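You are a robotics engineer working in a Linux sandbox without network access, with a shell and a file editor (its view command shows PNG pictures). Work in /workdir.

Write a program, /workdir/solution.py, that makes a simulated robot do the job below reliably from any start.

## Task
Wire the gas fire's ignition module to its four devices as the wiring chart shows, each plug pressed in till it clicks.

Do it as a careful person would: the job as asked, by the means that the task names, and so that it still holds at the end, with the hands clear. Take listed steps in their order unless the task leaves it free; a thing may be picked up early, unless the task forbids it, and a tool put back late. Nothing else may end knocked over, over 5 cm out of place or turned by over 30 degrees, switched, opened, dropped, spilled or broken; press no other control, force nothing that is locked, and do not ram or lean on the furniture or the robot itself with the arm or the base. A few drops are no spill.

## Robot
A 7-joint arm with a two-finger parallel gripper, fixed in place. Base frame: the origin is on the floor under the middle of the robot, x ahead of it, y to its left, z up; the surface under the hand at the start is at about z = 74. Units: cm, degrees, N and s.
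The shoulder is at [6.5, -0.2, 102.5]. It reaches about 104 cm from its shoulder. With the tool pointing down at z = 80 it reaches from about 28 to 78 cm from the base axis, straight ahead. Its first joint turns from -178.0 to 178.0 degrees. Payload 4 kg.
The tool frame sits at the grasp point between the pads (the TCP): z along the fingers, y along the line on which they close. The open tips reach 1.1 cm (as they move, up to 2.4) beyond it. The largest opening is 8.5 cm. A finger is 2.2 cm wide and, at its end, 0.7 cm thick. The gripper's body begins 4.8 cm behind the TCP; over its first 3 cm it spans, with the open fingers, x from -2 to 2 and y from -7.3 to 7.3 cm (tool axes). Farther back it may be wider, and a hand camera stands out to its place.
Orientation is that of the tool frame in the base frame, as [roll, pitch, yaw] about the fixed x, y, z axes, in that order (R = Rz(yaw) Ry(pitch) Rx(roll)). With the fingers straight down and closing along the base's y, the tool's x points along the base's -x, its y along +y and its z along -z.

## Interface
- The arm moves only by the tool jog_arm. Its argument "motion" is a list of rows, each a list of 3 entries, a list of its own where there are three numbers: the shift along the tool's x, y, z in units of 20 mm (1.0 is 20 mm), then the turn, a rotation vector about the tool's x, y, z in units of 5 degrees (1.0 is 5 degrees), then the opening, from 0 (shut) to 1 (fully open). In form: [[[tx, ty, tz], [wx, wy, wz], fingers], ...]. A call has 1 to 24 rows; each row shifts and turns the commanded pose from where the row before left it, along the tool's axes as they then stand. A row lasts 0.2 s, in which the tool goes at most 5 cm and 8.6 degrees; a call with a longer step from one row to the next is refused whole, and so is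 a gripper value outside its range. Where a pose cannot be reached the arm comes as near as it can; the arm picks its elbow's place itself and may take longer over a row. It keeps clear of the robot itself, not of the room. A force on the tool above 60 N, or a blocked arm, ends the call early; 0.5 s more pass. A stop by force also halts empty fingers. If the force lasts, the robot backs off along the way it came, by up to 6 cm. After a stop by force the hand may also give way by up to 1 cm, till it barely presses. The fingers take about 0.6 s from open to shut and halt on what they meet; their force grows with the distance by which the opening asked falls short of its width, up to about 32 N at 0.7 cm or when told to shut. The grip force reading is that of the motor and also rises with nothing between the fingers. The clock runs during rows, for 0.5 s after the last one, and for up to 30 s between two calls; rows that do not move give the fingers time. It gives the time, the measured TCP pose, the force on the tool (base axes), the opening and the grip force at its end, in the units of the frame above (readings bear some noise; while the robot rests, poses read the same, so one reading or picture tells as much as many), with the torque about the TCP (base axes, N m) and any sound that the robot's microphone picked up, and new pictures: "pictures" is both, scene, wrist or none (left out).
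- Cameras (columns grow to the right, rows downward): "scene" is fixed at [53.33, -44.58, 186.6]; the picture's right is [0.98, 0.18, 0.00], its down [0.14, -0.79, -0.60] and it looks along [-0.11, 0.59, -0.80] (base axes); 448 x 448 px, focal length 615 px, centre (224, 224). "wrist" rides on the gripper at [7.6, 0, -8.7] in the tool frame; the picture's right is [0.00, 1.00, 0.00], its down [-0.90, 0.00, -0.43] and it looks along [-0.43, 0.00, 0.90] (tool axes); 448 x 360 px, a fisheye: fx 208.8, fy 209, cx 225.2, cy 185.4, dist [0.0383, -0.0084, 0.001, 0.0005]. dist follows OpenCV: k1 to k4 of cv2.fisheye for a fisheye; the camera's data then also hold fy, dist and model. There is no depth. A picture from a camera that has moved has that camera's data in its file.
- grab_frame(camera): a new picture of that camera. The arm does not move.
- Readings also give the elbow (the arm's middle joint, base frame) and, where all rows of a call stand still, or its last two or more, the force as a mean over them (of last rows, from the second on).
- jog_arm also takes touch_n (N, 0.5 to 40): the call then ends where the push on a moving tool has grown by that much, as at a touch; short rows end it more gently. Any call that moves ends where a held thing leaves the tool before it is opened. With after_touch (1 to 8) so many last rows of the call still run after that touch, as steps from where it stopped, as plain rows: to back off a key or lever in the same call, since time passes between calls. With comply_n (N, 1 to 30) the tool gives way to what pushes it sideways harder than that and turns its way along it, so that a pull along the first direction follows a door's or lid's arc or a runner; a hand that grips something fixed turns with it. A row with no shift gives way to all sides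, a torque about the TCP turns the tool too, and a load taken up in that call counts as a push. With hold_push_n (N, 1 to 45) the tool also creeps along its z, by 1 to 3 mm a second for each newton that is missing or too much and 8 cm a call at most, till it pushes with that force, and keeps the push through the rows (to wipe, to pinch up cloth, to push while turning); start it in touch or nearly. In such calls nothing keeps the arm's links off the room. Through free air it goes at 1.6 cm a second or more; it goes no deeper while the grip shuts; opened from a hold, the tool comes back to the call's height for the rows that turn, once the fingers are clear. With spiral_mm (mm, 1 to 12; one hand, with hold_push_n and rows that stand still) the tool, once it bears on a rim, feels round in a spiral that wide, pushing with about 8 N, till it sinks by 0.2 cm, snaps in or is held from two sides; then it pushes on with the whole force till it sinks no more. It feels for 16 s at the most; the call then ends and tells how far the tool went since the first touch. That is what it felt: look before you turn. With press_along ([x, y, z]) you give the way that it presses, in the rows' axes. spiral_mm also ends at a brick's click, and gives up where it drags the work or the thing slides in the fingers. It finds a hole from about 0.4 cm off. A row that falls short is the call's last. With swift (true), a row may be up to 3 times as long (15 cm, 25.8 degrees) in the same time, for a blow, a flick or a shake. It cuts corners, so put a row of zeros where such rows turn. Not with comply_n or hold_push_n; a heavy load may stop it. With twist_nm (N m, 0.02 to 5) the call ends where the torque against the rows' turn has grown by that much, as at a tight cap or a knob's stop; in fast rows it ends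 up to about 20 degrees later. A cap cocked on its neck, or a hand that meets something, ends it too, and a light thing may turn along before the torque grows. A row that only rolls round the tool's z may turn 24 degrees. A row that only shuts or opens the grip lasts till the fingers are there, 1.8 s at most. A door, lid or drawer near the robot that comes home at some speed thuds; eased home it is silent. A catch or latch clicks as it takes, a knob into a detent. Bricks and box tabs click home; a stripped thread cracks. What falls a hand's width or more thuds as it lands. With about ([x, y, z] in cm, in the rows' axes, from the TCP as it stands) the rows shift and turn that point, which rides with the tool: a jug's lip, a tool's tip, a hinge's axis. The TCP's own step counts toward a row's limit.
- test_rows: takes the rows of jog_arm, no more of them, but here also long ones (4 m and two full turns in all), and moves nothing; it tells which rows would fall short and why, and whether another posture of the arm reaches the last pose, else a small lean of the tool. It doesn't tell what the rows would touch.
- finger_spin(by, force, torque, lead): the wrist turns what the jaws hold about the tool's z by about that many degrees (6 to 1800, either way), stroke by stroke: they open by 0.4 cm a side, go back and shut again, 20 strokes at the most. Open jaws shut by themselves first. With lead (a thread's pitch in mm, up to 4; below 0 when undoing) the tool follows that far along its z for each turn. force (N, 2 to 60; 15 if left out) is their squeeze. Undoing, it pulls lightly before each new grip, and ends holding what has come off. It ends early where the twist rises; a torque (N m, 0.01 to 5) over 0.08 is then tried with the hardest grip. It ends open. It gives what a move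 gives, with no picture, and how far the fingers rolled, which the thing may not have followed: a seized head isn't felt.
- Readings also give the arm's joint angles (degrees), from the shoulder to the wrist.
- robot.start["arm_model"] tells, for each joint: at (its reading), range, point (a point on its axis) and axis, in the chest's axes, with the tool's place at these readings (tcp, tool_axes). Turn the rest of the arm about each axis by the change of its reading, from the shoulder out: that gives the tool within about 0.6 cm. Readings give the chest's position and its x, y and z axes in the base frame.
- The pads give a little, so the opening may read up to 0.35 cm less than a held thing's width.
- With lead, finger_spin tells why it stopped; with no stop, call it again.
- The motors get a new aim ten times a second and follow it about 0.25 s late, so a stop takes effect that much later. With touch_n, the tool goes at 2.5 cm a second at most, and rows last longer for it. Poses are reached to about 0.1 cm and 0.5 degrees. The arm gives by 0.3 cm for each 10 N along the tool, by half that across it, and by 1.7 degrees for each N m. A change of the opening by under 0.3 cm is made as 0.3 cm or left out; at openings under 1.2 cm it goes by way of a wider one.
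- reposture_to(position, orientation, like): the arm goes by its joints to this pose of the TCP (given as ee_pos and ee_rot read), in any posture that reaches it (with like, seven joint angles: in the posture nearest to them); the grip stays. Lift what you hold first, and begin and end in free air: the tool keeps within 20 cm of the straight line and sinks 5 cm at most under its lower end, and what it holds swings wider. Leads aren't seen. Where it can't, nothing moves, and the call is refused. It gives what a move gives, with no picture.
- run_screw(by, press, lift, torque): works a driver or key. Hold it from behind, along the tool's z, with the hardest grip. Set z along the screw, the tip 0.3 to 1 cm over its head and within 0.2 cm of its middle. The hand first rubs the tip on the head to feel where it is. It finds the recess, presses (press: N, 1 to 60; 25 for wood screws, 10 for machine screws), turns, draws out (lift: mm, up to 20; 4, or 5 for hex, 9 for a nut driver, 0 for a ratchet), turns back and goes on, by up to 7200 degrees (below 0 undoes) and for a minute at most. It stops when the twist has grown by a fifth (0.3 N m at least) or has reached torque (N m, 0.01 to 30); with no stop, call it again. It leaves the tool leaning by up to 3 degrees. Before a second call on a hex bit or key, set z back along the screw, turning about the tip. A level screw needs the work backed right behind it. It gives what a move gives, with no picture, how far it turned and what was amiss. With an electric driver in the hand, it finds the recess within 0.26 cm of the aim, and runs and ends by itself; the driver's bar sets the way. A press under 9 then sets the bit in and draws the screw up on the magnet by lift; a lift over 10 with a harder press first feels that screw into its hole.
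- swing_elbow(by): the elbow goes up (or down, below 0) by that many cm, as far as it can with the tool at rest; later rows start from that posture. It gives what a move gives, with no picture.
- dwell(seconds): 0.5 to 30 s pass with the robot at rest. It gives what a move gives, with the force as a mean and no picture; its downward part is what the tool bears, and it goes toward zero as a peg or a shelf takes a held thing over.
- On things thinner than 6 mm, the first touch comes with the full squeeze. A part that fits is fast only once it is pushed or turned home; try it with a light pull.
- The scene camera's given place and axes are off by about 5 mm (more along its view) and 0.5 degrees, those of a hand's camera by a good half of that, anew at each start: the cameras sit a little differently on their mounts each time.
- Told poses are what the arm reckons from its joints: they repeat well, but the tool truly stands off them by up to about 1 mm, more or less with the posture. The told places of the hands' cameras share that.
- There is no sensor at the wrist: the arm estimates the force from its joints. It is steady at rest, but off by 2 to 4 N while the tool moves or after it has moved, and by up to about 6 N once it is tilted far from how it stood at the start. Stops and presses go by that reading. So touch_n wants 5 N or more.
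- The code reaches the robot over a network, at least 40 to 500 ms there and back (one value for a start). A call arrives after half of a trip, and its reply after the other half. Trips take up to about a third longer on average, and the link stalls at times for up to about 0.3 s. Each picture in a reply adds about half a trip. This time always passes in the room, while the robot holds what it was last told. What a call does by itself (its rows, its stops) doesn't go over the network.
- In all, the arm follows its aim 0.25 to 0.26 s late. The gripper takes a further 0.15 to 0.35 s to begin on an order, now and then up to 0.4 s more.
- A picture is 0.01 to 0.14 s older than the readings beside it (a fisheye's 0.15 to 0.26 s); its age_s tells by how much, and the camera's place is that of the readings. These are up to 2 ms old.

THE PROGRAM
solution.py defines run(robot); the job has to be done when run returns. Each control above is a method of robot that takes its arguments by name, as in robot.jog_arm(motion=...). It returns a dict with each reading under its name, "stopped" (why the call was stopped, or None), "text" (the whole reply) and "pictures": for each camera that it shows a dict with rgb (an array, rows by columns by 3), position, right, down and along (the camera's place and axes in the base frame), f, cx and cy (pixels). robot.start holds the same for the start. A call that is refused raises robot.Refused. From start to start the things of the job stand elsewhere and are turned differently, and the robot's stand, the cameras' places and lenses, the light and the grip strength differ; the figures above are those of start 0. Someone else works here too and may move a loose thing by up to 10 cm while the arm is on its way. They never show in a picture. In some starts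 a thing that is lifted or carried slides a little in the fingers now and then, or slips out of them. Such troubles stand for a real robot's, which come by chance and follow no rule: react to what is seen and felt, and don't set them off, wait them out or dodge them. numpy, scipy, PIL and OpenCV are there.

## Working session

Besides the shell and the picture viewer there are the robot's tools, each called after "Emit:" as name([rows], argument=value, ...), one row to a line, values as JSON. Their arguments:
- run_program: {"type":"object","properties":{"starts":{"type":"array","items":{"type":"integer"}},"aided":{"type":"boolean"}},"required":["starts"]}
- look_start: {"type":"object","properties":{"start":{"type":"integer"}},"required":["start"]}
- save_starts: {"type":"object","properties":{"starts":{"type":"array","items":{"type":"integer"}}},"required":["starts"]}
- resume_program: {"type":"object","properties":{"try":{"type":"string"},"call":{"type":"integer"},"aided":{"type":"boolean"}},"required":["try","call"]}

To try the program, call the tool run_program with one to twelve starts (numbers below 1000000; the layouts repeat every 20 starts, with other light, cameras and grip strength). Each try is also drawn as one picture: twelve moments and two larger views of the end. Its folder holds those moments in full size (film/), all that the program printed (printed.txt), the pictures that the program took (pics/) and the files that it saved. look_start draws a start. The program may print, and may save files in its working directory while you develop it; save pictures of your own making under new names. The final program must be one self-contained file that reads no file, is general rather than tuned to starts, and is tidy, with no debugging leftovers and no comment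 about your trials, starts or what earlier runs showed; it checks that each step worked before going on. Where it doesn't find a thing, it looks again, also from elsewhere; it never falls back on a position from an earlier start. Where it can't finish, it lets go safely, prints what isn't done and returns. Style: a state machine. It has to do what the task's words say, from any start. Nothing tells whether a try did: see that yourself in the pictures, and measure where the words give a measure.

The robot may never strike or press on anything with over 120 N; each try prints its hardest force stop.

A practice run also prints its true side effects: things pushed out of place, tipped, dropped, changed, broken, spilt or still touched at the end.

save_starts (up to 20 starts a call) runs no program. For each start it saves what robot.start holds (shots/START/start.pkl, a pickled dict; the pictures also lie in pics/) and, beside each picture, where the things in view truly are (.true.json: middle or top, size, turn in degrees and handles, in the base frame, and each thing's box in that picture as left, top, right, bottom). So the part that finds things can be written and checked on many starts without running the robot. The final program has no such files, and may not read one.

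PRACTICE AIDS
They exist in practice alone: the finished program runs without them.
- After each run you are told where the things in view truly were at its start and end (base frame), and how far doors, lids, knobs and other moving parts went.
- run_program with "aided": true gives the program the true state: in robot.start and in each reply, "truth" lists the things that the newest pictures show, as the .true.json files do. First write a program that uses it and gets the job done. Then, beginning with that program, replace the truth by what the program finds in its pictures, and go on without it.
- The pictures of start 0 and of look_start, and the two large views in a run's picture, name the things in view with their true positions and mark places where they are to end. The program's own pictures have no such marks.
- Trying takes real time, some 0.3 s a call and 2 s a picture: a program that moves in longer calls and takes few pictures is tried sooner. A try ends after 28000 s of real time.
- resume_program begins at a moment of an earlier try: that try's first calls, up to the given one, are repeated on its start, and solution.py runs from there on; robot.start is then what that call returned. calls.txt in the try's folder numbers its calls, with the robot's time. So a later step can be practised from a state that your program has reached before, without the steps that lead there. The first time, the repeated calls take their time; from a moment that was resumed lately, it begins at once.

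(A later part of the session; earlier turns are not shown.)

```bash
cd /workdir && cat src/a_head.py src/e_job.py
```

```text
"""Wire the gas fire's ignition module to its four devices.

The plugs lie flat and the sockets face up. Each plug is taken from above and set on a
clear spot of the table, where the loosened jaws lean back round it. With that slanted grip
the hand stands the plug upright and presses it into its socket till it clicks.

Units: cm, degrees, N. The board frame has u across the row of sockets, away from the
robot, v along it, to the left, and h up from the table.
"""
from collections import namedtuple

import cv2
import numpy as np
from scipy.optimize import least_squares
from scipy.spatial import cKDTree
from scipy.spatial.transform import Rotation

UP = np.array([0.0, 0.0, 1.0])
TABLE_Z = 74.0

# The board: its sockets from left to right, and its parts as boxes (u, v, h from and to).
SOCKET_NAMES = ("remote receiver", "battery holder", "module BATTERY", "module REMOTE",
                "module PILOT", "module VALVE", "gas valve", "pilot burner")
SOCKET_V = np.array([22.5, 13.5, 6.3, 2.1, -2.1, -6.3, -13.5, -22.5])
SOCKET_H = 3.5
BOARD_PARTS = np.array([
    [[-2.7, -30.2, 0], [7.6, 30.2, 0.3]],        # base plate
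    [[-1.8, 18.0, 0], [5.3, 26.8, SOCKET_H]],    # remote receiver
    [[-1.8, 10.2, 0], [6.5, 16.8, SOCKET_H]],    # battery holder
    [[-1.8, -8.8, 0], [6.2, 8.8, SOCKET_H]],     # ignition module
    [[-1.8, -16.8, 0], [6.5, -10.2, SOCKET_H]],  # gas valve
    [[-1.8, -26.5, 0], [6.2, -18.5, SOCKET_H]],  # pilot burner
    [[3.6, 24.6, 0], [4.8, 25.8, 7.5]],          # aerial
    [[3.4, 10.8, 0], [6.5, 16.2, 4.8]],          # cells
    [[3.3, -15.1, 0], [6.5, -11.9, 5.8]],        # valve knob
    [[6.0, -15.0, 0], [7.8, -12.0, 3.0]],        # gas inlet
    [[3.5, -25.3, 0], [5.6, -19.7, 7.2]],        # pilot jet and electrodes
])
TABLE_EDGE_U = -6.0
CHART_U, CHART_LEAN = 33.0, 0.3

# The chart's rows from the top, as (module socket, device socket), and their leads.
CHART_ROWS = ((2, 1), (3, 0), (4, 7), (5, 6))
COLOURS = ("red", "blue", "yellow", "green")
# The short runs come first, as the long ones arch over their sockets.
SOCKET_ORDER = (6, 5, 1, 2, 0, 3, 7, 4)

# A plug, along its axis from the middle of its body, and the slack of its lead.
BODY_HALF = np.array([1.45, 0.63, 0.63])
PIN_TIP, FACE_FRONT, SLEEVE_END = 2.5, 1.5, -2.5
FACE_LENGTH = 2.84
TETHER = 22.0
LEAD_LENGTH = 33

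# The hand in the tool frame: the pads' ends, and balls (x, y, z, radius) round the rest.
FULL_OPENING = 8.5
PAD_TIP, PAD_HALF = 2.4, 1.1
CAMERA = (7.6, 0.0, -8.7)
HAND = np.array([[x, side * y, z, r] for x, y, z, r in (
    (0, 1.6, -0.5, 1.2), (0, 2.4, -2.5, 1.5), (0, 3.9, -4.6, 1.5), (0, 5.3, -6.5, 1.4),
    (0, 1.6, -5.5, 2.0), (0, 2.5, -8.5, 2.0), (5.8, 3.0, -15.3, 2.3),
    (-4.1, 0, -9.7, 1.8), (8.1, 0, -10.0, 1.9), (5.8, 0, -15.3, 2.3), (0, 0, -12.5, 4.0),
    (0, 0, -17, 3.8), (0, 0, -22, 3.8), (0, 0, -27, 4.5), (0, 0, -31, 5.5))
    for side in ((1, -1) if y else (1,))])
# With the fingertips and a held plug:
LOADED_HAND = np.vstack([HAND, [(0, 1.0, 1.4, 1.1), (0, -1.0, 1.4, 1.1), (0.9, 0, 2.2, 0.9), (2.0, 0, 3.8, 0.5)]])
UPPER_ARM, FOREARM, HAND_LENGTH = 42.1, 31.4, 31.0
GRIP_TILT = 57.0
CAGE = 1.48
# The hand travels over all leads; at the lower height it still clears the plugs in their sockets.
TRAVEL_H, SLACK_H = 24.0, 10.5
# Places of the hand for pictures, as (u, v, h, turn, tilt).
MEASURING_VIEWS = ((2, 10, 15, -75, 10), (2, -2, 15, -80, -10), (0, -14, 14, 0, 0), (3, 12, 14, 0, -15),
                   (2, 2, 15, 80, -10), (2, -12, 15, 75, 10))
# The far row comes first, so that a lead which hangs on the hand slides off over the table.
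SURVEY_VIEWS = ((15, 21, TRAVEL_H, 0, 0), (14, 0, TRAVEL_H, 0, 0), (15, -21, TRAVEL_H, 0, 0),
                (-1, -11, TRAVEL_H, 0, 0), (-1, 11, TRAVEL_H, 0, 0))
FURTHER_VIEWS = ((-3, 24, TRAVEL_H, 0, -15), (12, 38, TRAVEL_H, 0, 0), (12, -38, TRAVEL_H, 0, 0),
                 (-3, -24, TRAVEL_H, 0, -15), (-3, 0, TRAVEL_H, 0, -15))
SNAG_N = 12.0
EASY_COST = 12.0
# The strokes, in the board frame, with which a pin sweeps a lead off its socket.
SWEEP = np.array([[1.0, 0, 0], [-1.0, 0, 0], [0, 0.6, 0], [0, -0.6, 0]])
# Where the pin feels for its hole: offsets along the hand's lean and across it.
FEELING_PATTERN = ((0, 0), (0.3, 0), (-0.3, 0), (0, 0.3), (0, -0.3), (0.6, 0), (-0.6, 0))


class Setback(Exception):
    """A step did not go as planned."""


def unit(vector):
    return vector / np.linalg.norm(vector, axis=-1, keepdims=True)


def wrap(angle):
    return (angle + 180.0) % 360.0 - 180.0


def heading(vector):
    return np.degrees(np.arctan2(vector[..., 1], vector[..., 0]))


def level(azimuth):
    a = np.radians(azimuth)
    return np.stack([np.cos(a), np.sin(a), np.zeros_like(a)], -1)


def tool_axes(azimuth, tilt):
    """Tool axes as columns: the camera's side faces azimuth, the fingers lean that way by tilt."""
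    azimuth, tilt = np.broadcast_arrays(np.asarray(azimuth, float), np.asarray(tilt, float))
    ahead, t = level(azimuth), np.radians(tilt)[..., None]
    x = ahead * np.cos(t) + UP * np.sin(t)
    z = ahead * np.sin(t) - UP * np.cos(t)
    return np.stack([x, np.cross(z, x), z], -1)


class Pose(namedtuple("Pose", "p azimuth tilt")):
    """A place of the TCP with the jaws closing level; the fields may hold many poses."""

    @property
    def axes(self):
        return tool_axes(self.azimuth, self.tilt)

    def shifted(self, by):
        return self._replace(p=self.p + by)

    def towards(self, other, share):
        return Pose(*(a + (b - a) * share for a, b in zip(self, other)))

    def point(self, local):
        return self.p + self.axes @ np.asarray(local, float)

    @staticmethod
    def placing(local, at, azimuth, tilt):
        """The pose that brings a point of the tool frame to a place."""
        return Pose(at - tool_axes(azimuth, tilt) @ np.asarray(local, float), azimuth, tilt)


# ---------------------------------------------------------------- the job

class Job:
    """A state machine: each state is a method that returns the next one."""
    MAX_TRIES, MAX_SETBACKS = 10, 40

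    def __init__(self, robot):
        self.robot, self.arm = robot, Arm(robot)
        self.board, self.mount, self.scene = None, np.zeros(6), None
        self.wanted = {socket: colour for colour, row in zip(COLOURS, CHART_ROWS) for socket in row}
        self.filled, self.leans = {}, {}
        self.tries = dict.fromkeys(SOCKET_ORDER, 0)
        self.tried = {socket: [] for socket in SOCKET_ORDER}
        self.lookouts = [45.0, 0.0, -35.0, 70.0, 20.0, -15.0]
        self.route = self.plug = self.pick = self.seat = self.grip = self.face = self.lean = self.drift = None
        self.way_back, self.regrips, self.setbacks, self.tipped, self.look_further = [], 0, 0, 0.0, False

    def run(self):
        state = self.find_board
        while state is not None:
            try:
                state = state()
            except (Setback, self.robot.Refused, ArithmeticError, ValueError) as trouble:
                print(f"{state.__name__}: {trouble}")
                state = self.after_setback(state)
        self.report()

    def after_setback(self, state):
        self.setbacks += 1
        if state == self.finish:
            return None
        if self.scene is None:
            return self.search_board
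        return self.finish if state in (self.recover, self.survey) else self.recover

    def report(self):
        missing = [socket for socket in SOCKET_ORDER if socket not in self.filled]
        for socket in missing:
            print(f"Not done: the {self.wanted[socket]} plug is not in the {SOCKET_NAMES[socket]} socket.")
        if not missing:
            print("All eight plugs have clicked home.")

    # -- helpers

    def view(self):
        return View(self.arm.reply["pictures"]["wrist"], self.mount)

    def over(self, u, v, h, turn=0.0, tilt=0.0):
        """A pose over the table, drawn towards the robot as far as the arm needs it."""
        place = self.board.world([u, v, h])
        while True:
            pose = Pose(place, self.arm.unwound(self.board.azimuth + turn, place), tilt)
            if self.arm.slack(pose) > 10 or np.linalg.norm((place - self.arm.shoulder)[:2]) < 45:
                return pose if self.arm.slack(pose) > 5 else pose._replace(tilt=0.0)
            place = place - level(self.arm.bearing(place))

    def lift(self, limit):
        """Straight up out of the leads, then to the travelling height; tells whether the hand got there."""
        arm = self.arm
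        u, v, h = self.board.local(arm.position)
        if h < TRAVEL_H - 1:
            clear = arm.pose.shifted(np.clip(TRAVEL_H - 6 - h, 0, 18 if u < 18 else 6) * UP)
            if not (self.filled and arm.move(clear, touch_n=limit)):
                arm.move(clear, self.over(min(u, 22.0), v, TRAVEL_H)._replace(azimuth=clear.azimuth))
        return self.board.local(arm.position)[2] > TRAVEL_H - 3

    def rise(self):
        """Lifts the hand. If a loop holds it back, it gives slack and draws out sideways, each way in turn."""
        arm, board, start = self.arm, self.board, self.arm.pose
        u, v, _ = board.local(start.p)
        for turn, side in grid([0.0, -50.0, 50.0], [-90.0, 90.0, 180.0, 0.0]).reshape(-1, 2):
            if self.lift(SNAG_N):
                return
            h = min(board.local(arm.position)[2], SLACK_H)
            eased = Pose(board.world([u, v, h]), start.azimuth + turn, start.tilt / (3 if turn else 1))
            out = [u, v, h] + 14.0 * level(eased.azimuth + side - board.azimuth)
            out[0] = np.clip(out[0], min(u, TABLE_EDGE_U), max(u, 22.0))
            arm.move(eased, touch_n=SNAG_N)
            arm.move(eased._replace(p=board.world(out)), touch_n=SNAG_N)
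        if not self.lift(40.0):
            raise Setback("the hand is caught")

    def descend_to(self, pose, picture="none"):
        """From the travelling height straight down to a pose."""
        u, v, _ = self.board.local(pose.p)
        self.arm.go(self.over(min(u, 24.0), v, TRAVEL_H)._replace(azimuth=pose.azimuth),
                    pose.shifted((4.0 if u > 18 else 10.0) * UP), pose, picture=picture)

    def holding(self):
        return self.arm.opening == 0 and 0.9 < self.arm.width < 2.1

    def loosen(self, opening):
        """Opens the jaws for a new grip on the plug, but not time and again."""
        self.regrips += 1
        if self.regrips > 5:
            raise Setback("the plug will not sit well in the jaws")
        self.arm.grip(opening)

    def depth(self):
        """How far the held plug's pin reaches below the face of its socket."""
        return self.board.socket(self.route.socket)[2] - self.arm.pose.point(self.grip.tip)[2]

    # -- states: getting to know the place

    def find_board(self):
        self.board = find_board(View(self.robot.start["pictures"]["scene"]))
        return self.measure_board if self.board else self.search_board

    def search_board(self):
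        arm = self.arm
        if not self.lookouts:
            print("The board with the sockets was not found.")
            return self.finish
        bearing = self.lookouts.pop(0)
        place = arm.shoulder * [1, 1, 0] + 38.0 * level(bearing) + (TABLE_Z + 32.0) * UP
        arm.move(arm.pose.shifted(max(place[2] - arm.position[2], 0) * UP), Pose(place, bearing, 0.0), picture="both")
        pictures = arm.reply["pictures"]
        self.board = find_board(View(pictures["wrist"])) or find_board(View(pictures["scene"]))
        return self.measure_board if self.board else self.search_board

    def measure_board(self):
        arm = self.arm
        arm.move(self.over(6, 0, TRAVEL_H + 2), picture="wrist")
        self.board = find_board(self.view()) or self.board
        arm.straighten()
        pictures = []
        for place in MEASURING_VIEWS:
            arm.move(self.over(*place), picture="wrist")
            pictures.append(arm.reply["pictures"]["wrist"])
        result = calibrate(pictures, self.board)
        if result is None:
            raise Setback("the sockets are not where they seemed to be")
        self.board, self.mount = result
        return self.survey

    def survey(self):
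        arm, self.seat = self.arm, None
        self.rise()
        arm.opening = FULL_OPENING
        side = 1 if self.board.local(arm.position)[1] > 0 else -1
        views = []
        for u, v, *rest in SURVEY_VIEWS + FURTHER_VIEWS * self.look_further:
            arm.move(self.over(u, v * side, *rest), step=4.5, picture="wrist")
            views.append(self.view())
        arm.straighten()
        self.scene = Scene(views, self.board, self.filled, self.leans)
        self.filled = self.scene.filled
        return self.choose

    def choose(self):
        scene, arm = self.scene, self.arm
        waiting = [k for k in SOCKET_ORDER if k not in self.filled and self.tries[k] < self.MAX_TRIES]
        if not waiting or self.setbacks > self.MAX_SETBACKS:
            return self.finish
        socket = min(waiting, key=lambda k: self.tries[k] // 5)
        colour, tried = self.wanted[socket], self.tried[socket]
        plans = []
        if colour in scene.wired and self.tries[socket] < 2:
            plans = [plan for plan in plan_clearings(scene, arm, socket, colour) if plan.cost < EASY_COST]
        plans = plans or list(plan_routes(scene, arm, socket, colour, tried))
        easy = any(plan.cost < EASY_COST for plan in plans)
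        if not easy and not self.look_further:
            self.look_further = True
            return self.survey
        self.tries[socket] += 1
        if not easy or self.tries[socket] % 5 == 0:
            fetches = [fetch._replace(cost=fetch.cost + 10 * (not easy))
                       for fetch in plan_fetches(scene, arm, socket, colour, tried)]
            plans = fetches or plans if easy else fetches + plans
        if not plans:
            self.tries[socket] += 3
            raise Setback(f"no {colour} plug within reach")
        self.route = min(plans, key=lambda plan: plan.cost)
        self.way_back, self.regrips, self.look_further = [], 0, False
        return self.fetch if isinstance(self.route, Fetch) else self.approach

    # -- states: from the table into the jaws

    def fetch(self):
        arm, (socket, pick, way, _) = self.arm, self.route
        self.tried[socket].append(pick.pose.p)
        arm.opening = pick.opening
        self.descend_to(pick.pose.shifted(2.5 * UP))
        arm.move(pick.pose.shifted(-0.6 * UP), step=0.5, touch_n=6)
        arm.grip(0)
        if arm.width < 0.1:
            raise Setback("the jaws missed the lead")
        arm.go(*way, step=2.5, touch_n=SNAG_N)
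        arm.grip(3.0)
        return self.survey

    def approach(self):
        arm, (socket, plug, start, flip, aside, seats, _) = self.arm, self.route
        self.tried[socket].append(start.point(CAMERA))
        arm.opening = 3.6
        self.descend_to(start.shifted(4.5 * UP), picture="wrist")
        plug = fit_plug([self.view(), *open_views(self.scene.views, plug.colour, plug.centre)],
                        plug, shift=(0.4, 0.4, 0.3), turn=(20.0, 8.0, 8.0))
        if plug.match < 0.5:
            raise Setback("the plug is no longer there")
        self.plug = settled(plug.reversed() if flip else plug, self.board)
        picks = plan_picks(self.scene, arm, self.plug)
        if not picks:
            raise Setback("no way to take the plug")
        pose = picks[0].pose
        pose = pose._replace(azimuth=start.azimuth + wrap(pose.azimuth - start.azimuth))
        self.pick = picks[0]._replace(pose=pose)
        flat = pose.tilt + self.plug.dip
        for self.seat in seats[::4]:
            place, azimuth = self.seat.place, self.seat.azimuth
            lean = [pad_pose(place, azimuth, tilt) for tilt in np.linspace(flat, flat if aside else GRIP_TILT, 3)]
            if arm.can_reach(pose, pose.shifted(4 * UP), lean[0].shifted(3 * UP), *lean, lean[-1].shifted(6 * UP)):
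                return self.take
            self.tried[socket].append(place)
        raise Setback("the arm cannot follow the plan")

    def take(self):
        arm, pose = self.arm, self.pick.pose
        arm.opening = self.pick.opening
        arm.go(pose.shifted(2.0 * UP), rest=2, within=0.12)
        if arm.move(pose, step=0.5, touch_n=7) and arm.position[2] > pose.p[2] + 0.45:
            raise Setback("the fingers landed on something")
        arm.grip(0)
        if not self.holding():
            raise Setback("the jaws missed the plug")
        self.grip = Grip(arm.axes.T @ (self.plug.centre - arm.position) * [1, 0, 1],
                         90.0 - arm.pose.tilt - self.plug.dip)
        return self.set_down

    def set_down(self):
        arm, seat = self.arm, self.seat
        down = self.grip.lying(seat.place, seat.azimuth)
        down = down.shifted(max(self.board.origin[2] + 0.2 - down.point(lowest_corner(down.tilt))[2], 0) * UP)
        source, tethered = self.scene.other_end(self.route.plug)
        # A lead that is dragged along is drawn a little too far, so that it lies slack.
        beyond = (seat.place - source) * [1, 1, 0]
        beyond = 2.0 * unit(beyond) * (not tethered and np.linalg.norm(beyond) > TETHER - 5)
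        way = plan_crossing(self.scene, arm, arm.pose, down.shifted(beyond), self.plug.colour)
        arm.go(*way, down.shifted(2.0 * UP + beyond), down.shifted(1.5 * UP), step=2.5, within=0.3,
               **({"touch_n": SNAG_N} if self.filled else {}))
        if not self.holding():
            raise Setback("the plug slipped out")
        if arm.move(down, step=0.5, touch_n=7) and arm.position[2] > down.p[2] + 1.1:
            raise Setback("the plug landed on something")
        return self.leave if self.route.aside else self.lean_back

    def leave(self):
        self.arm.grip(2.6)
        return self.survey

    def lean_back(self):
        arm, seat = self.arm, self.seat
        self.loosen(CAGE if arm.width < 1.5 else arm.width + 0.3)
        for _ in range(3):
            tilts = np.linspace(arm.pose.tilt, GRIP_TILT, int(abs(GRIP_TILT - arm.pose.tilt) / 7) + 2)
            if not arm.move(*(pad_pose(seat.place, seat.azimuth, tilt) for tilt in tilts)):
                break
        arm.settle(pad_pose(seat.place, seat.azimuth, GRIP_TILT), 0.15)
        arm.grip(0, picture="wrist")
        self.drift, self.tipped = None, 0.0
        return self.check_grip

    def check_grip(self):
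        arm, seat = self.arm, self.seat
        # A twisted lead may keep its plug on an edge; if new grips do not change that, it is taken so.
        on_edge = max(arm.width / 2 - 0.7, 0.0)
        widest = 1.5 if self.regrips < 3 else 2.0
        flat = Plug(self.plug.colour, seat.place + on_edge * UP, plug_axes(seat.azimuth, 0.0), 0.0)
        face = top_face(self.view(), flat)
        if face is None:
            raise Setback("the plug is not in the jaws")
        ahead = face[0] - FACE_FRONT
        self.grip = Grip(arm.axes.T @ (flat.along(ahead) - arm.position) * [1, 0, 1], 90.0 - arm.pose.tilt)
        self.face = face[:2] - ahead
        # With its tail up a plug looks shorter than a flat one, with its nose up longer.
        # A nose that only rose with the leaning jaws drops when they open.
        stretch = face[0] - face[1] - FACE_LENGTH
        if not (abs(stretch) < 0.22 if self.tipped else -0.095 < stretch < 0.125):
            if stretch < 0 or self.drift is not None:
                self.tipped = max(self.tipped, np.clip(0.5 + 1.5 * abs(stretch), 0.7, 1.3 if stretch < 0 else 0.8))
        elif 0.25 < self.grip.reserve < 1.35 and abs(face[2]) < 0.15 and 1.1 < arm.width < widest:
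            return self.carry
        self.drift = 0.4 * (ahead > 0.4) if self.drift is None else np.clip(ahead, -0.8, 1.0)
        self.seat = seat._replace(place=seat.place + ahead * flat.direction)
        return self.regrip

    def regrip(self):
        arm, seat = self.arm, self.seat
        pose = pad_pose(seat.place + self.drift * level(seat.azimuth), seat.azimuth, GRIP_TILT)
        self.loosen(3.2)
        arm.go(pose.shifted(self.tipped * UP), step=0.8, within=0.15)
        if self.tipped:
            # Held lightly and high, a tipped plug is pressed flat on the table.
            arm.grip(1.1)
            idle = arm.force[2]
            for _ in range(12):
                arm.move(pose._replace(p=arm.aim[0] - 0.3 * UP), pressing=True, rest=2)
                if arm.position[2] < pose.p[2] + 0.1 or arm.force[2] - idle > 30:
                    break
            arm.move(arm.pose._replace(azimuth=pose.azimuth, tilt=pose.tilt), pressing=True)
            if arm.position[2] > pose.p[2] + 0.5:
                raise Setback("the plug will not lie flat")
        arm.grip(0, picture="wrist")
        return self.check_grip

    # -- states: from the jaws into the socket

    def carry(self):
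        arm, socket = self.arm, self.route.socket
        for way in plan_carries(self.scene, arm, self.route, self.grip, self.seat.straight, self.tried[socket])[::10]:
            if arm.can_reach(*way, way[-1].shifted(-3.3 * UP)):
                break
        else:
            raise Setback("the arm cannot bring the plug to its socket")
        self.tried[socket].append(way[2].point(CAMERA))
        self.lean, self.way_back = way[-1].azimuth, way[:1]
        for pose in way[1:]:
            arm.go(*self.way_back[:len(self.way_back) == 1], pose, step=2.5, touch_n=SNAG_N)
            self.way_back.insert(0, pose)
            if not self.holding():
                raise Setback("the plug slipped out")
        return self.aim

    def aim(self):
        arm = self.arm
        arm.go(self.way_back[0], step=1.0, within=0.1, picture="wrist")
        face = top_face(self.view(), self.grip.plug(self.plug.colour, arm)) if self.holding() else None
        if face is None:
            raise Setback("the plug is not in the jaws")
        front, rear = face[:2] - self.face
        slide = front if abs(front - rear) < 0.25 else min(front, rear, key=abs)
        self.grip = self.grip._replace(centre=self.grip.centre + slide * self.grip.axes[:, 0])
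        if not 0.1 < self.grip.reserve < 1.6 or abs(face[2]) > 0.3:
            print("aim: the plug has slid in the jaws")
            return self.bring_back
        return self.clear_socket

    def clear_socket(self):
        arm = self.arm
        low = self.grip.standing(self.board.socket(self.route.socket) + 0.25 * UP, self.lean)
        # A lead that the plug has pushed along springs back under it when it rises; any other is swept aside.
        for strokes in ([8.0 * UP], 2.0 * SWEEP, 3.0 * SWEEP):
            arm.go(low, step=0.6, within=0.15, picture="wrist")
            if not lead_at_pin(self.view(), self.grip.plug(self.plug.colour, arm)):
                break
            for stroke in strokes:
                arm.move(low.shifted(stroke @ self.board.axes), step=0.6, touch_n=6)
                arm.move(low, step=0.6, touch_n=SNAG_N)
        return self.press

    def press(self):
        arm = self.arm
        arm.heard = ""
        for ahead, aside in FEELING_PATTERN:
            place = self.board.socket(self.route.socket) + ahead * level(self.lean) + aside * level(self.lean + 90.0)
            hover = self.grip.standing(place + 0.5 * UP, self.lean)
            arm.go(hover._replace(p=np.array([*arm.position[:2], hover.p[2]])), hover, step=0.6, rest=2, within=0.1)
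            idle = arm.force[2]
            arm.move(hover.shifted(-1.2 * UP), step=0.3, touch_n=7)
            most, touched = 0.0, self.depth()
            for _ in range(12):
                arm.move(hover._replace(p=arm.aim[0] - 0.3 * UP), pressing=True, rest=2)
                force = arm.force[2] - idle
                if "snap" in arm.heard and force > np.clip(most + 6, 20, 31):
                    break
                if "snap" not in arm.heard:
                    most = force
                    sinking = self.depth() > touched + 0.05
                    if force > (48 if self.depth() > 0.25 else 26 if sinking else 17):
                        break
            if "snap" in arm.heard:
                self.filled[self.route.socket], self.leans[self.route.socket] = self.plug.colour, self.lean
                return self.let_go
            if self.depth() > 0.25:
                print("press: no click")
                return self.bring_back
        print("press: the pin finds no hole")
        return self.bring_back

    def let_go(self):
        arm, self.way_back = self.arm, []
        arm.move(arm.pose, pressing=True)
        arm.grip(2.2)
        now = arm.pose
        back = [now.shifted(-length * now.axes[:, 2]) for length in (5.0, 8.0, 11.0)]
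        back = [pose for pose in back if pose is back[0] or arm.slack(pose) > 6]
        arm.move(*back, step=0.8, touch_n=8)
        return self.survey

    # -- states: when something has gone wrong, and the end

    def bring_back(self):
        arm, way, self.way_back = self.arm, self.way_back, []
        arm.go(arm.pose.shifted(1.0 * UP), *way, step=2.5, touch_n=2 * SNAG_N)
        return self.set_down

    def recover(self):
        arm = self.arm
        if self.seat:
            self.tried[self.route.socket].append(self.seat.place)
        if arm.opening == 0 and arm.width > 0.1:
            if self.way_back:
                self.route = self.route._replace(aside=True)
                return self.bring_back
            now = arm.pose
            above = now.point(lowest_corner(now.tilt))[2] - self.board.origin[2]
            arm.move(now.shifted(-max(above - 0.5, 0) * UP), step=1.0, touch_n=6)
        self.way_back = []
        return self.leave if arm.opening < 2.2 else self.survey

    def finish(self):
        arm = self.arm
        if arm.opening < 2.2:
            arm.grip(2.6)
        arm.move(arm.pose.shifted(6.0 * UP), touch_n=SNAG_N)
        return None


def settled(plug, board):
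    """A plug that is measured as nearly flat on the table lies flat on it."""
    if abs(plug.dip) > 6 or board.local(plug.centre)[2] > BODY_HALF[2] + 0.2:
        return plug
    centre = np.array([*plug.centre[:2], board.origin[2] + BODY_HALF[2]])
    return plug._replace(centre=centre, axes=plug_axes(heading(plug.direction), 0.0))


def run(robot):
    Job(robot).run()
```

```bash
cd /workdir && cat src/d_plan.py src/c_arm.py
```

```text
# ---------------------------------------------------------------- planning

Pick = namedtuple("Pick", "pose opening cost")
Seat = namedtuple("Seat", "place azimuth straight cost")
# flip: the hand takes the plug the other way round. aside: it only puts the plug down again.
Route = namedtuple("Route", "socket plug start flip aside seats cost")
Fetch = namedtuple("Fetch", "socket pick way cost")


class Grip(namedtuple("Grip", "centre angle")):
    """A plug in the jaws: its middle in the tool frame, and its angle from the fingers."""

    @property
    def axes(self):
        return plug_axes(0.0, self.angle - 90.0, 180.0)

    @property
    def tip(self):
        return self.centre + PIN_TIP * self.axes[:, 0]

    @property
    def reserve(self):
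        """How far the plug's front stands out beyond the pads."""
        return (self.centre - [PAD_HALF, 0, PAD_TIP]) @ self.axes[:, 0] + BODY_HALF[0]

    def plug(self, colour, arm):
        return Plug(colour, arm.position + arm.axes @ self.centre, arm.axes @ self.axes, 0.0)

    def lying(self, place, azimuth):
        return Pose.placing(self.centre, place, azimuth, 90.0 - self.angle)

    def standing(self, place, azimuth):
        return Pose.placing(self.tip, place, azimuth, -self.angle)


def lowest_corner(tilt):
    return np.array([-PAD_HALF * np.sign(tilt), 0.0, PAD_TIP])


def pad_pose(place, azimuth, tilt, lift=0.2):
    """The pads round a plug that lies flat at a place, their lowest corner lift over its underside.

    As the hand leans back, that corner stays where it is."""
    height = lift - BODY_HALF[2] + PAD_HALF * abs(np.sin(np.radians(tilt)))
    ahead = PAD_HALF * np.cos(np.radians(max(tilt, 0.0))) - 0.7
    return Pose.placing([0, 0, PAD_TIP], place + height * UP + ahead * level(azimuth), azimuth, tilt)


USUAL_GRIP = Grip(-pad_pose(np.zeros(3), 0.0, GRIP_TILT).p @ tool_axes(0.0, GRIP_TILT), 90.0 - GRIP_TILT)


class Scene:
    """What lies about, as one round of pictures shows it."""

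    def __init__(self, views, board, filled, leans):
        self.views, self.board, self.leans = views, board, leans
        self.filled = {socket: colour for socket, colour in filled.items() if self.stands_in(socket, colour)}
        loose = [colour for colour in COLOURS if list(self.filled.values()).count(colour) < 2]
        self.plugs = [plug for colour in loose for plug in find_plugs(views, board, colour, self.filled)]
        self.wired = {colour: self.trace(colour) for colour in COLOURS if colour in self.filled.values()}
        self._loops = {}
        for colour in COLOURS:
            points = np.vstack([[board.origin + 99 * UP], *(v for k, v in self.wired.items() if k != colour)])
            self._loops[colour] = cKDTree(points[points[:, 2] > board.origin[2] + 1.2])

    def stands_in(self, socket, colour):
        """Whether a plug of that colour stands in the socket."""
        points = self.board.socket(socket) + np.outer([0.7, 1.5, 2.3], UP)
        covers = [view.cover(colour, points, 0.35).mean() for view in self.views if view.shows(points).all()]
        return len(covers) < 2 or sorted(covers)[-2] > 0.25

    def trace(self, colour):
        """The course of a lead, from a plugged-in end if it has one; None if no end is seen."""
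        ends = [(self.board.socket(k) + 4.0 * UP, UP) for k in self.filled if self.filled[k] == colour]
        ends += [(plug.along(SLEEVE_END), -plug.direction) for plug in self.plugs if plug.colour == colour]
        if len(ends) < 2:
            return trace_lead(self.views, self.board, colour, *ends[0])[0] if ends else None
        forth, forth_score = trace_lead(self.views, self.board, colour, *ends[0], ends[1][0])
        back, back_score = trace_lead(self.views, self.board, colour, *ends[1], ends[0][0])
        return forth if forth_score > back_score else back[::-1]

    def untwisted(self, socket):
        """The lean at a socket that leaves its lead without twist: the mirror image of the other end's."""
        mate = next(sum(row) - socket for row in CHART_ROWS if socket in row)
        if mate in self.filled:
            return 2 * self.board.azimuth - self.leans[mate]
        return self.board.azimuth + 120.0 * np.sign(SOCKET_V[socket] - SOCKET_V[mate])

    def cable(self, points, colours=COLOURS):
        """How surely a lead passes through each point."""
        return np.max([agreed_cover(self.views, colour, points, 0.2)[0] for colour in colours], axis=0)

    def loop_gaps(self, pose, colour):
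        """From each ball of the hand to the plugged-in leads of the other colours."""
        gaps = self._loops[colour].query(hand_centres(pose, LOADED_HAND), distance_upper_bound=10.0)[0]
        return np.minimum(gaps, 10.0) - LOADED_HAND[:, 3]

    def sweep(self, arm, way, colour, count=12):
        """The least room and slack along a way, and how far the hand would drag another lead."""
        room = slack = np.inf
        caught = dragged = 0.0
        before = hand_centres(way[0], LOADED_HAND)
        for pose in (a.towards(b, (k + 1) / count) for a, b in zip(way, way[1:]) for k in range(count)):
            centres = hand_centres(pose, LOADED_HAND)
            room = np.minimum(room, self.board.hand_clearance(pose, self.filled, LOADED_HAND))
            slack = np.minimum(slack, arm.slack(pose))
            caught = np.maximum(caught, np.clip((0.5 - self.loop_gaps(pose, colour)) / 1.5, 0, 1) ** 2)
            dragged = dragged + caught * np.linalg.norm(centres - before, axis=-1)
            before = centres
        return room, slack, dragged.max(-1)

    def others(self, plug):
        return [other for other in self.plugs if np.linalg.norm(other.centre - plug.centre) > 0.8]

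    def plug_gap(self, points, apart_from):
        """From points to the nearest other loose plug."""
        spines = [plug.along(np.linspace(-1.8, 1.8, 5)) for plug in self.others(apart_from)]
        if not spines:
            return np.full(points.shape[:-1], 99.0)
        return np.linalg.norm(points[..., None, :] - np.concatenate(spines), axis=-1).min(-1) - 0.75

    def other_end(self, plug):
        """Where a plug's lead comes from, and whether it is plugged in there."""
        for socket, colour in self.filled.items():
            if colour == plug.colour:
                return self.board.socket(socket), True
        return next((other.centre for other in self.others(plug) if other.colour == plug.colour),
                    plug.along(-15.0)), False


def shunned(places, earlier, radius):
    """A cost for places near those at which earlier attempts failed."""
    return sum(2.5 * np.exp(-(np.linalg.norm(places - place, axis=-1) / radius) ** 2) for place in earlier)


def plan_picks(scene, arm, plug):
    """Ways to take a plug from above, the best first."""
    board, picks = scene.board, []
    table = board.origin[2]
    azimuth = arm.unwound(heading(plug.direction), plug.centre)
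    spin = Rotation.from_rotvec(np.radians(plug.dip) * level(azimuth + 90.0))
    for tilt in (0.0, -12.0, 12.0, -25.0, 25.0, -40.0):
        if not -26 < tilt + plug.dip < GRIP_TILT + 3:
            continue
        for opening, slide, lift in grid([3.0, 2.3], [0.0, -0.5, -1.0], [0.22, 0.55]).reshape(-1, 3):
            flat = pad_pose(np.zeros(3), azimuth, tilt + plug.dip, lift)
            pose = Pose(plug.along(slide) + spin.apply(flat.p), azimuth, tilt)
            pose = pose.shifted(max(table + 0.2 - pose.point(lowest_corner(tilt))[2], 0) * UP)
            across = np.linspace(0.85, opening / 2 + 0.75, 5)
            tips = pose.p + grid(np.linspace(-PAD_HALF, PAD_HALF, 5), np.r_[across, -across],
                                 [PAD_TIP]).reshape(-1, 3) @ pose.axes.T
            room = min(board.hand_clearance(pose, scene.filled), board.distance(tips, scene.filled).min() + 0.5)
            slack = min(arm.slack(pose), arm.slack(pose.shifted(4 * UP)))
            if room < 0.5 or slack < 2:
                continue
            under = tips * [1, 1, 0] + (table + 0.2) * UP
            cables = np.mean((scene.cable(under) > 0.5) & (tips[:, 2] < table + 0.5))
            loops = np.maximum(-scene.loop_gaps(pose.shifted(np.outer([0, 3, 6], UP)), plug.colour).min(1), 0).mean()
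            oddness = abs(tilt) / 25 + max(-tilt - plug.dip, 0) / 20 + abs(slide) + 3 * (lift - 0.22) + 3.0 - opening
            cost = (oddness + 15 * cables + loops + 12 * max(0.2 - scene.plug_gap(tips, plug).min(), 0)
                    + 3 * max(1.5 - room, 0) + 0.3 * max(15 - slack, 0))
            picks.append(Pick(pose, opening, cost))
    return sorted(picks, key=lambda pick: pick.cost)


def plan_leans(scene, arm, socket, colour, grip, straight):
    """Azimuths in which the hand could press a plug into a socket, and what each costs.

    straight is the azimuth, whole turns counted, at which the lead would leave without a bend."""
    place = scene.board.socket(socket)
    azimuth = arm.bearing(place) + np.arange(-165.0, 166.0, 7.5)
    pose = grip.standing(place - UP, azimuth)
    slack = np.minimum(arm.slack(pose), arm.slack(pose.shifted(8 * UP)))
    room = scene.board.hand_clearance(pose, scene.filled)
    crowd = np.maximum(1.0 - scene.loop_gaps(pose, colour), 0).sum(1)
    cost = 0.25 * np.maximum(15 - slack, 0) + 2 * np.maximum(1.5 - room, 0) + 0.3 * crowd
    cost += (wrap(azimuth - scene.untwisted(socket)) / 70) ** 2
    cost[(slack < 3) | (room < 0.3)] = np.inf
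    bend = np.abs(azimuth - np.asarray(straight)[..., None])
    return azimuth, cost + (bend / 90) ** 2 + (np.maximum(bend - 55, 0) / 35) ** 2


def towed(end, towards, length):
    """Where the loose end of a lead comes to lie when its other end is drawn to a place."""
    span = (end - towards) * [1, 1, 0]
    distance = np.linalg.norm(span, axis=-1, keepdims=True) + 1e-6
    return end - span * np.maximum(1 - length / distance, 0)


def plan_seats(scene, arm, plug, start, flip, socket, earlier):
    """Clear spots of the table, and headings, at which the hand can lean back; the best first.

    start is the pose in which the plug is taken, with the hand turned by flip from its heading.
    The plug must neither be turned nor be led round its other end so that the lead winds."""
    board = scene.board
    source, tethered = scene.other_end(plug)
    options = grid(np.arange(10.0, 28.1, 1.5), np.arange(-36.0, 36.1, 2.0), np.arange(0.0, 360.0, 15.0)).reshape(-1, 3)
    place = board.world(np.c_[options[:, :2], np.full(len(options), BODY_HALF[2])])
    azimuth = arm.unwound(board.azimuth + options[:, 2], place)
    tilts = np.linspace(0.0 if flip else start.tilt + plug.dip, GRIP_TILT, 3)
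    slack = np.min([arm.slack(pad_pose(place + lift * UP, azimuth, tilt)) for tilt in tilts for lift in (0, 6)], axis=0)
    moved, onward = (np.linalg.norm(place - other, axis=1) for other in (plug.centre, board.socket(socket)))
    wound = azimuth - arm.bearing(place)
    keep = (slack > 6) & (np.maximum(np.abs(wound), np.abs(wound + flip)) < 155) & ((moved < 12) | (onward < 27))
    if tethered:
        keep &= np.linalg.norm(place - 5.0 * level(azimuth) - source, axis=1) < TETHER - 2
    place, azimuth, slack, moved, onward = (values[keep] for values in (place, azimuth, slack, moved, onward))
    poses = [pad_pose(place, azimuth + flip, tilts[0]), *(pad_pose(place, azimuth, tilt) for tilt in tilts[1:])]
    room = np.min([board.hand_clearance(pose, scene.filled) for pose in poses], axis=0)
    loops = np.min([scene.loop_gaps(pose, plug.colour).min(1) for pose in poses], axis=0)
    foot = grid(np.arange(-3.6, 3.7, 0.6), np.arange(-1.8, 1.9, 0.6)).reshape(-1, 2)
    foot = (place[:, None] + foot[:, :1] * level(azimuth)[:, None]
            + foot[:, 1:] * level(azimuth + 90.0)[:, None] - 0.45 * UP)
    own = (scene.cable(foot, [plug.colour]) > 0.35) & (np.linalg.norm(foot - plug.along(-1.5), axis=-1) > 6.0)
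    clutter = (scene.cable(foot, [c for c in COLOURS if c != plug.colour]) > 0.35).sum(1) + 0.5 * own.sum(1)
    bend = wrap(start.azimuth - flip - heading(plug.centre - source))
    swing = wrap(heading(place - source) - heading(plug.centre - source))
    straight = start.azimuth - flip - bend + swing
    stranded = 0.0
    if not tethered:
        source = towed(source, place, LEAD_LENGTH + 2)
        stranded = np.maximum(5.5 - board.distance(towed(source, board.socket(socket), LEAD_LENGTH - 3)), 0)
    later_swing = wrap(heading(board.socket(socket) - source) - heading(place - source))
    at_socket = straight + later_swing
    leans, lean_cost = plan_leans(scene, arm, socket, plug.colour, USUAL_GRIP, at_socket)
    cost = (2.0 * np.minimum(clutter, 5) + 4 * np.maximum(1.5 - scene.plug_gap(foot, plug).min(1), 0)
            + 0.04 * moved + 0.08 * np.maximum(onward - 19, 0) + shunned(place, earlier, 4.0)
            + ((azimuth - straight - 0.7 * bend) / 50) ** 2 + (swing / 110) ** 2
            + (np.maximum(np.abs(swing + later_swing) - (100 if tethered else 70), 0) / 35) ** 2
            + 0.3 * np.maximum(9 - np.linalg.norm(place - source, axis=1), 0)
            + 0.15 * np.maximum(20 - slack, 0) + np.maximum(2.0 - room, 0) + 1.5 * np.maximum(2.0 - loops, 0)
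            + 0.2 * np.maximum(14 - board.local(place)[:, 0], 0) + 0.8 * stranded
            + (lean_cost + np.abs(leans - azimuth[:, None]) / 200).min(1))
    cost[room < 0.8] = np.inf
    return [Seat(place[k], azimuth[k] + flip, at_socket[k], cost[k])
            for k in np.argsort(cost)[:40] if np.isfinite(cost[k])]


def plan_routes(scene, arm, socket, colour, earlier):
    """Ways from the table to a socket, for each plug of its colour and each winding of the wrist.

    Where the wrist cannot turn as the lead needs it, the plug is first turned with the hand reversed."""
    for plug, flip in ((plug, flip) for plug in scene.plugs if plug.colour == colour for flip in (0, -180, 180)):
        picks = plan_picks(scene, arm, plug.reversed() if flip else plug)
        for turns in (-360.0, 0.0, 360.0) if picks else ():
            start = picks[0].pose._replace(azimuth=picks[0].pose.azimuth + turns)
            wound = start.azimuth - arm.bearing(start.p)
            if abs(wound) > 168 or (flip and abs(wound - flip) < 140):
                continue
            seats = plan_seats(scene, arm, plug, start, flip, socket, earlier)
            if seats:
                far = np.linalg.norm(plug.centre - scene.board.socket(socket))
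                cost = (picks[0].cost + seats[0].cost + max(abs(wound) - 150, 0) / 8 + 0.03 * far
                        + 2.0 * bool(flip) + shunned(start.point(CAMERA), earlier, 2.0))
                yield Route(socket, plug, start, flip, bool(flip), seats, cost)


def plan_clearings(scene, arm, socket, colour):
    """Ways to swing aside a loose plug whose lead lies over the half-wired lead of that colour."""
    board, under = scene.board, scene.wired[colour]
    for plug in (plug for plug in scene.plugs if plug.colour not in scene.wired):
        course = scene.trace(plug.colour)
        course = min(course, course[::-1], key=lambda points: np.linalg.norm(points[0] - plug.centre))
        course = np.vstack([plug.along(np.arange(2.0, -2.0, -1.0)), course])
        gaps = np.linalg.norm(course[:18, None, :2] - under[:, :2], axis=-1)
        k, j = np.unravel_index(gaps.argmin(), gaps.shape)
        lead = unbroken(scene.views, plug.colour, course, k) - unbroken(scene.views, colour, under, j)
        if gaps[k, j] > 0.75 or lead < 0.15:
            continue
        flip = 180 * (plug.direction @ level(arm.bearing(plug.centre)) < 0)
        for pick in plan_picks(scene, arm, plug.reversed() if flip else plug)[:1]:
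            shifts = grid(np.arange(-9.0, 9.1, 1.5), np.arange(-9.0, 9.1, 1.5), [0.0]).reshape(-1, 3)
            moved = course[:k + 6] + shifts[:, None] * np.linspace(1.0, 0.5, k + 6)[:, None]
            place = (plug.centre + shifts) * [1, 1, 0] + (board.origin[2] + BODY_HALF[2]) * UP
            swing = wrap(heading(place - course[k + 12]) - heading(plug.centre - course[k + 12]))
            poses = pad_pose(place, pick.pose.azimuth + swing, 0.0)
            staying = np.vstack([under, course[k + 18:]])
            gap = np.linalg.norm(moved[:, :, None, :2] - staying[:, :2], axis=-1).min((1, 2))
            gap = np.minimum(gap, scene.plug_gap(moved[:, :5], plug).min(1) + 1.0)
            cost = (np.linalg.norm(shifts, axis=1) / 6 + np.abs(swing) / 60 + np.maximum(4.0 - gap, 0)
                    + 0.3 * np.maximum(15 - board.local(place)[:, 0], 0))
            fits = (gap > 1.5) & (board.hand_clearance(poses, scene.filled) > 0.8) & (arm.slack(poses) > 6)
            seats = [Seat(place[n], poses.azimuth[n], None, cost[n]) for n in np.argsort(cost) if fits[n]]
            if seats:
                yield Route(socket, plug, pick.pose, flip, True, seats[:40], pick.cost + seats[0].cost)


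def plan_crossing(scene, arm, start, end, colour, least=3.0):
    """The two poses between which the hand crosses from start to end, over parts and leads."""
    heights = np.maximum(end.p[2] + np.array([0.0, 3.0, 6.5, 10.0, 14.0]) + least, start.p[2] + 1.0)
    way = [pose.shifted(np.outer(heights - pose.p[2], UP)) for pose in (start, end)]
    room, slack, dragged = scene.sweep(arm, way, colour, 24)
    cost = 0.08 * heights + 0.3 * dragged + 3 * np.maximum(1.5 - room, 0) + 0.3 * np.maximum(5 - slack, 0)
    return [pose._replace(p=pose.p[cost.argmin()]) for pose in way]


def plan_carries(scene, arm, route, grip, straight, earlier):
    """Ways on which the hand stands a plug up and brings it over its socket, the best first."""
    board, colour, now = scene.board, route.plug.colour, arm.pose
    place = board.socket(route.socket)
    leans, lean_cost = plan_leans(scene, arm, route.socket, colour, grip, straight)
    lean_cost += np.abs(leans - now.azimuth) / 200
    entries = np.array([out * level(board.azimuth + side) + height * UP
                        for out, sides in ((0, (0,)), (7, (-70, -35, 0, 35, 70)), (13, (-35, 0, 35)))
                        for side in sides for height in (2.5, 5.5, 9.0, 12.5)])
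    index, entry, lift = grid(np.argsort(lean_cost)[:10], np.arange(len(entries)), [4, 9, 14]).reshape(-1, 3).T
    lean, entry = leans[index], place + entries[entry]
    raised = (0.8 * now.point(grip.tip) + 0.2 * entry) * [1, 1, 0] + np.outer(board.origin[2] + lift, UP)
    way = [Pose.placing(grip.tip, tip, azimuth, np.full(len(lean), tilt)) for tip, azimuth, tilt in (
        (raised, 0.8 * now.azimuth + 0.2 * lean, 30.0), (entry, lean, -grip.angle),
        (place + 1.5 * UP, lean, -grip.angle))]
    lifted = now.shifted(3 * UP)
    room, slack, dragged = scene.sweep(arm, [lifted, *way], colour)
    length = sum(np.linalg.norm(b.p - a.p, axis=-1) for a, b in zip([lifted, *way], way))
    cost = (lean_cost[index] + 0.3 * dragged + 0.03 * length + 1.5 * np.maximum(1.5 - room, 0)
            + 0.3 * np.maximum(8 - slack, 0) + shunned(way[1].point(CAMERA), earlier, 4.0))
    source, tethered = scene.other_end(route.plug)
    for pose in (way[0], way[0].towards(way[1], 0.5), way[1]) if tethered else ():
        sleeve = pose.point(grip.centre + SLEEVE_END * grip.axes[:, 0])
        cost += np.maximum(lead_needed(source, sleeve, -pose.axes @ grip.axes[:, 0]) - LEAD_LENGTH + 5, 0) ** 2 / 2
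    cost[(room < 0.3) | (slack < 2)] = np.inf
    return [[lifted, *(Pose(*(field[k] for field in pose)) for pose in way)]
            for k in np.argsort(cost)[:120] if np.isfinite(cost[k])]


def lead_needed(socket, place, leaving):
    """The length of lead from the plug in a socket to a place which it leaves in some direction."""
    chord = place - socket - 4.0 * UP
    bends = np.arccos(np.clip([unit(chord)[..., 2], -(unit(chord) * leaving).sum(-1)], -1, 1))
    return np.linalg.norm(chord, axis=-1) + 2.5 * (bends - np.sin(bends)).sum(0)


def plan_landing(scene, arm, colour, root, pose, sense, back):
    """The way on which a lead, held back cm from its loose plug, is laid out on the table, and its cost.

    root is where the lead comes from; sense tells whether the hand, now at pose, faces the plug."""
    board, tail = scene.board, min(back + 2.5, 15.0)
    lift = min(back + 9.0, 19.0)
    span = np.sqrt(max((LEAD_LENGTH - back - 4) ** 2 - (lift - 7.5) ** 2, 100))
    sides = np.arange(-50.0, 51.0, 10.0)
    azimuth = board.azimuth + sides

    def out(distance, height):
        return root * [1, 1, 0] + distance * level(azimuth) + (board.origin[2] + height) * UP

    facing = arm.unwound(azimuth + 90.0 * (1 - sense), out(15.0, 0.0))
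    over, down = (Pose(place, facing, 0.0 * sides) for place in (
        out(min(span, 20 - 0.35 * tail), lift), out(min(span, max(20 - 0.8 * tail, 13)), 2.5 + 0.3 * tail)))
    strip = np.stack([out(distance, 0.2) for distance in np.arange(15.0, 24.0, 0.5)], 1)
    cost = (np.abs(sides) / 40 + np.abs(facing - pose.azimuth) / 90
            + (scene.cable(strip, [c for c in COLOURS if c != colour]) > 0.35).sum(1)
            + 3 * np.maximum(1.5 - board.hand_clearance(down, scene.filled, LOADED_HAND), 0)
            + np.maximum(1.0 - scene.loop_gaps(down, colour).min(1), 0)
            + 0.3 * np.maximum(25 - arm.slack(down._replace(p=out(22.0, 6.0))), 0)
            + 0.3 * np.maximum(8 - arm.slack(over), 0))
    over, down = (Pose(*(field[cost.argmin()] for field in poses)) for poses in (over, down))
    return [*plan_crossing(scene, arm, pose, over, colour, 0.0), down], cost.min()


def plan_fetches(scene, arm, socket, colour, earlier):
    """Ways to take a lead by its cable and lay its loose plug out on the clear table."""
    board = scene.board
    tethered = colour in scene.wired
    course = scene.wired[colour] if tethered else scene.trace(colour)
    if course is None:
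        return
    for back in range(2, 18) if tethered else range(2, LEAD_LENGTH - 1, 2):
        here, onward = course[-1 - back], unit(course[-back] - course[-2 - back])
        root = course[0] if tethered else board.world([0, np.clip(board.local(here)[1], -15, 15), 0])
        for sense in (1, -1) if scene.cable(here[None], [colour])[0] > 0.1 else ():
            dip = -sense * np.degrees(np.arcsin(onward[2]))
            hold = Plug(colour, here, plug_axes(heading(sense * onward), dip), 1.0)
            for pick in plan_picks(scene, arm, hold)[:1]:
                way, cost = plan_landing(scene, arm, colour, root, pick.pose, sense, back if tethered else 4)
                yield Fetch(socket, pick, way, pick.cost + cost + 0.4 * back * tethered
                            + shunned(pick.pose.p, earlier, 2.0))


# ---------------------------------------------------------------- the arm

class Arm:
    """Moves the tool through poses and keeps the latest readings."""

    def __init__(self, robot):
        self.robot = robot
        model = robot.start["arm_model"]
        self.shoulder = np.array([*model["point"][0][:2], model["point"][1][2]]) + robot.start["chest position"]
        self.opening = FULL_OPENING
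        self.heard = ""
        self._read(robot.start, afresh=True)

    def _read(self, reply, afresh=False):
        """Takes in a reply. The hand's azimuth counts whole turns: afresh from the last joint, else from before."""
        self.reply = reply
        self.position = np.array(reply["ee_pos"], float)
        self.axes = Rotation.from_euler("xyz", reply["ee_rot"], degrees=True).as_matrix()
        self.width = reply["gripper_width"]
        self.force = np.array(reply.get("mean force", reply["contact_force"]), float)
        self.joints = np.array(reply["joint angles"], float)
        self.heard += " ".join(line for line in reply["text"].splitlines() if line.startswith("heard"))
        if afresh:
            self.aim, self.azimuth = (self.position, self.axes), self.bearing(self.position) + self.joints[6]
        self.azimuth += wrap(heading(self.axes[:, 1]) + 90.0 - self.azimuth)

    def bearing(self, place):
        return heading(place - self.shoulder)

    def unwound(self, azimuth, place):
        """That azimuth, give or take whole turns, with the last joint nearest to its middle."""
        middle = self.bearing(place)
        return middle + wrap(azimuth - middle)

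    @property
    def pose(self):
        fingers = self.axes[:, 2]
        return Pose(self.position, self.azimuth, np.degrees(np.arctan2(fingers @ level(self.azimuth), -fingers[2])))

    def slack(self, pose):
        """Degrees that the elbow and the wrist have left before their ends, the elbow near its top."""
        fingers = pose.axes[..., 2]
        wrist = pose.p - HAND_LENGTH * fingers - self.shoulder
        span = np.linalg.norm(wrist, axis=-1, keepdims=True)
        bend = np.degrees(np.arccos(np.clip(
            (span[..., 0] ** 2 - UPPER_ARM ** 2 - FOREARM ** 2) / (2 * UPPER_ARM * FOREARM), -1, 1)))
        line = wrist / span
        up = unit(UP - line * line[..., 2:])
        ahead = (UPPER_ARM ** 2 - FOREARM ** 2 + span ** 2) / (2 * span)
        out = np.sqrt(np.maximum(UPPER_ARM ** 2 - ahead ** 2, 0))
        forearms = [unit(wrist - ahead * line - out * (up * np.cos(a) + np.cross(line, up) * np.sin(a)))
                    for a in (-0.5, 0.0, 0.5)]
        flex = np.degrees(np.arccos(np.clip(np.max([(f * fingers).sum(-1) for f in forearms], axis=0), -1, 1)))
        return np.minimum(np.minimum(145.0 - bend, bend - 12.0), 117.0 - flex)

    def _rows(self, poses, start, step, turn):
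        (p, axes), last, rows = start, self.pose._replace(p=start[0]), []
        for pose in poses:
            swing = np.hypot(pose.azimuth - last.azimuth, pose.tilt - last.tilt)
            count = max(1, int(np.ceil(max(np.linalg.norm(pose.p - last.p) / step, swing / turn))))
            for k in range(1, count + 1):
                via = last.towards(pose, k / count)
                spin = np.degrees(Rotation.from_matrix(axes.T @ via.axes).as_rotvec())
                rows.append([(axes.T @ (via.p - p) / 2).tolist(), (spin / 5).tolist(),
                             self.opening / FULL_OPENING])
                p, axes = via.p, via.axes
            last = pose
        return rows, (p, axes)

    def move(self, *poses, step=3.5, rest=0, picture="none", pressing=False, **options):
        """Goes through the poses and tells why it stopped early, if it did.

        It starts from where the tool is or, when pressing, from where it was last told to be."""
        rows, self.aim = self._rows(poses, self.aim if pressing else (self.position, self.axes), step, 7.0)
        rows += [[[0, 0, 0], [0, 0, 0], self.opening / FULL_OPENING]] * (rest if picture == "none" else max(rest, 2))
        size = int(np.ceil(len(rows) / np.ceil(len(rows) / 24)))
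        for k in range(0, len(rows), size):
            self._read(self.robot.jog_arm(motion=rows[k:k + size], **options,
                                          pictures=picture if k + size >= len(rows) else "none"))
            if self.reply["stopped"]:
                self.aim = self.position, self.axes
                return self.reply["stopped"]
        return None

    def miss(self, pose):
        turn = np.degrees(Rotation.from_matrix(self.axes.T @ pose.axes).magnitude())
        return max(np.linalg.norm(self.position - pose.p), turn / 8)

    def go(self, *poses, within=0.6, **options):
        """Like move, but the last pose has to be reached."""
        for attempt in range(3):
            stopped = self.move(*(poses if attempt == 0 else poses[-1:]), **options)
            if stopped:
                raise Setback(stopped)
            if self.miss(poses[-1]) < within:
                return
        if self.miss(poses[-1]) > 0.6:
            raise Setback("a pose is out of reach")

    def settle(self, pose, within):
        if self.miss(pose) > within:
            self.go(pose, within=within)

    def grip(self, opening, picture="none"):
        self.opening = float(np.clip(opening, 0, FULL_OPENING))
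        return self.move(rest=3, pressing=True, picture=picture)

    def can_reach(self, *poses):
        rows, _ = self._rows(poses, (self.position, self.axes), 60.0, 60.0)
        return len(rows) <= 24 and "row" not in str(self.robot.test_rows(motion=rows).get("would fall short", ""))

    def tool_at(self, joints):
        """The TCP's place and orientation at these joint angles."""
        model = self.robot.start["arm_model"]
        p, axes = np.array(model["tcp"]), Rotation.from_matrix(np.transpose(model["tool_axes"]))
        for change, point, axis in list(zip(joints - model["at"], model["point"], model["axis"]))[::-1]:
            spin = Rotation.from_rotvec(np.radians(change) * np.array(axis))
            p, axes = point + spin.apply(p - point), spin * axes
        return (p + self.robot.start["chest position"]).tolist(), axes.as_euler("xyz", degrees=True).tolist()

    def straighten(self):
        """Brings the elbow back to its top and unfolds the wrist; the tool has to point down, in free air.

        From a posture that is far off it goes in stages, for which the tool swings up and out."""
        if abs(self.joints[2]) < 35 and abs(self.joints[4]) < 60 and self.joints[5] > 0:
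            return
        bearing, start = self.bearing(self.position), self.joints
        usual = np.array([bearing, 15.0, 0.0, 100.0, 0.0, 65.0, wrap(self.pose.azimuth - bearing)])
        end = (self.reply["ee_pos"], self.reply["ee_rot"]), usual
        stages = [(self.tool_at(joints), joints) for joints in np.linspace(start, usual, 5)[1:-1]]
        stages = [stage for stage in stages if stage[0][0][2] > self.position[2] - 3.0]
        for way in ([end], [*stages, end]):
            try:
                for (position, orientation), joints in way:
                    reply = self.robot.reposture_to(position=position, orientation=orientation, like=joints.tolist())
                    self._read(reply, afresh=True)
                return
            except self.robot.Refused:
                continue
```

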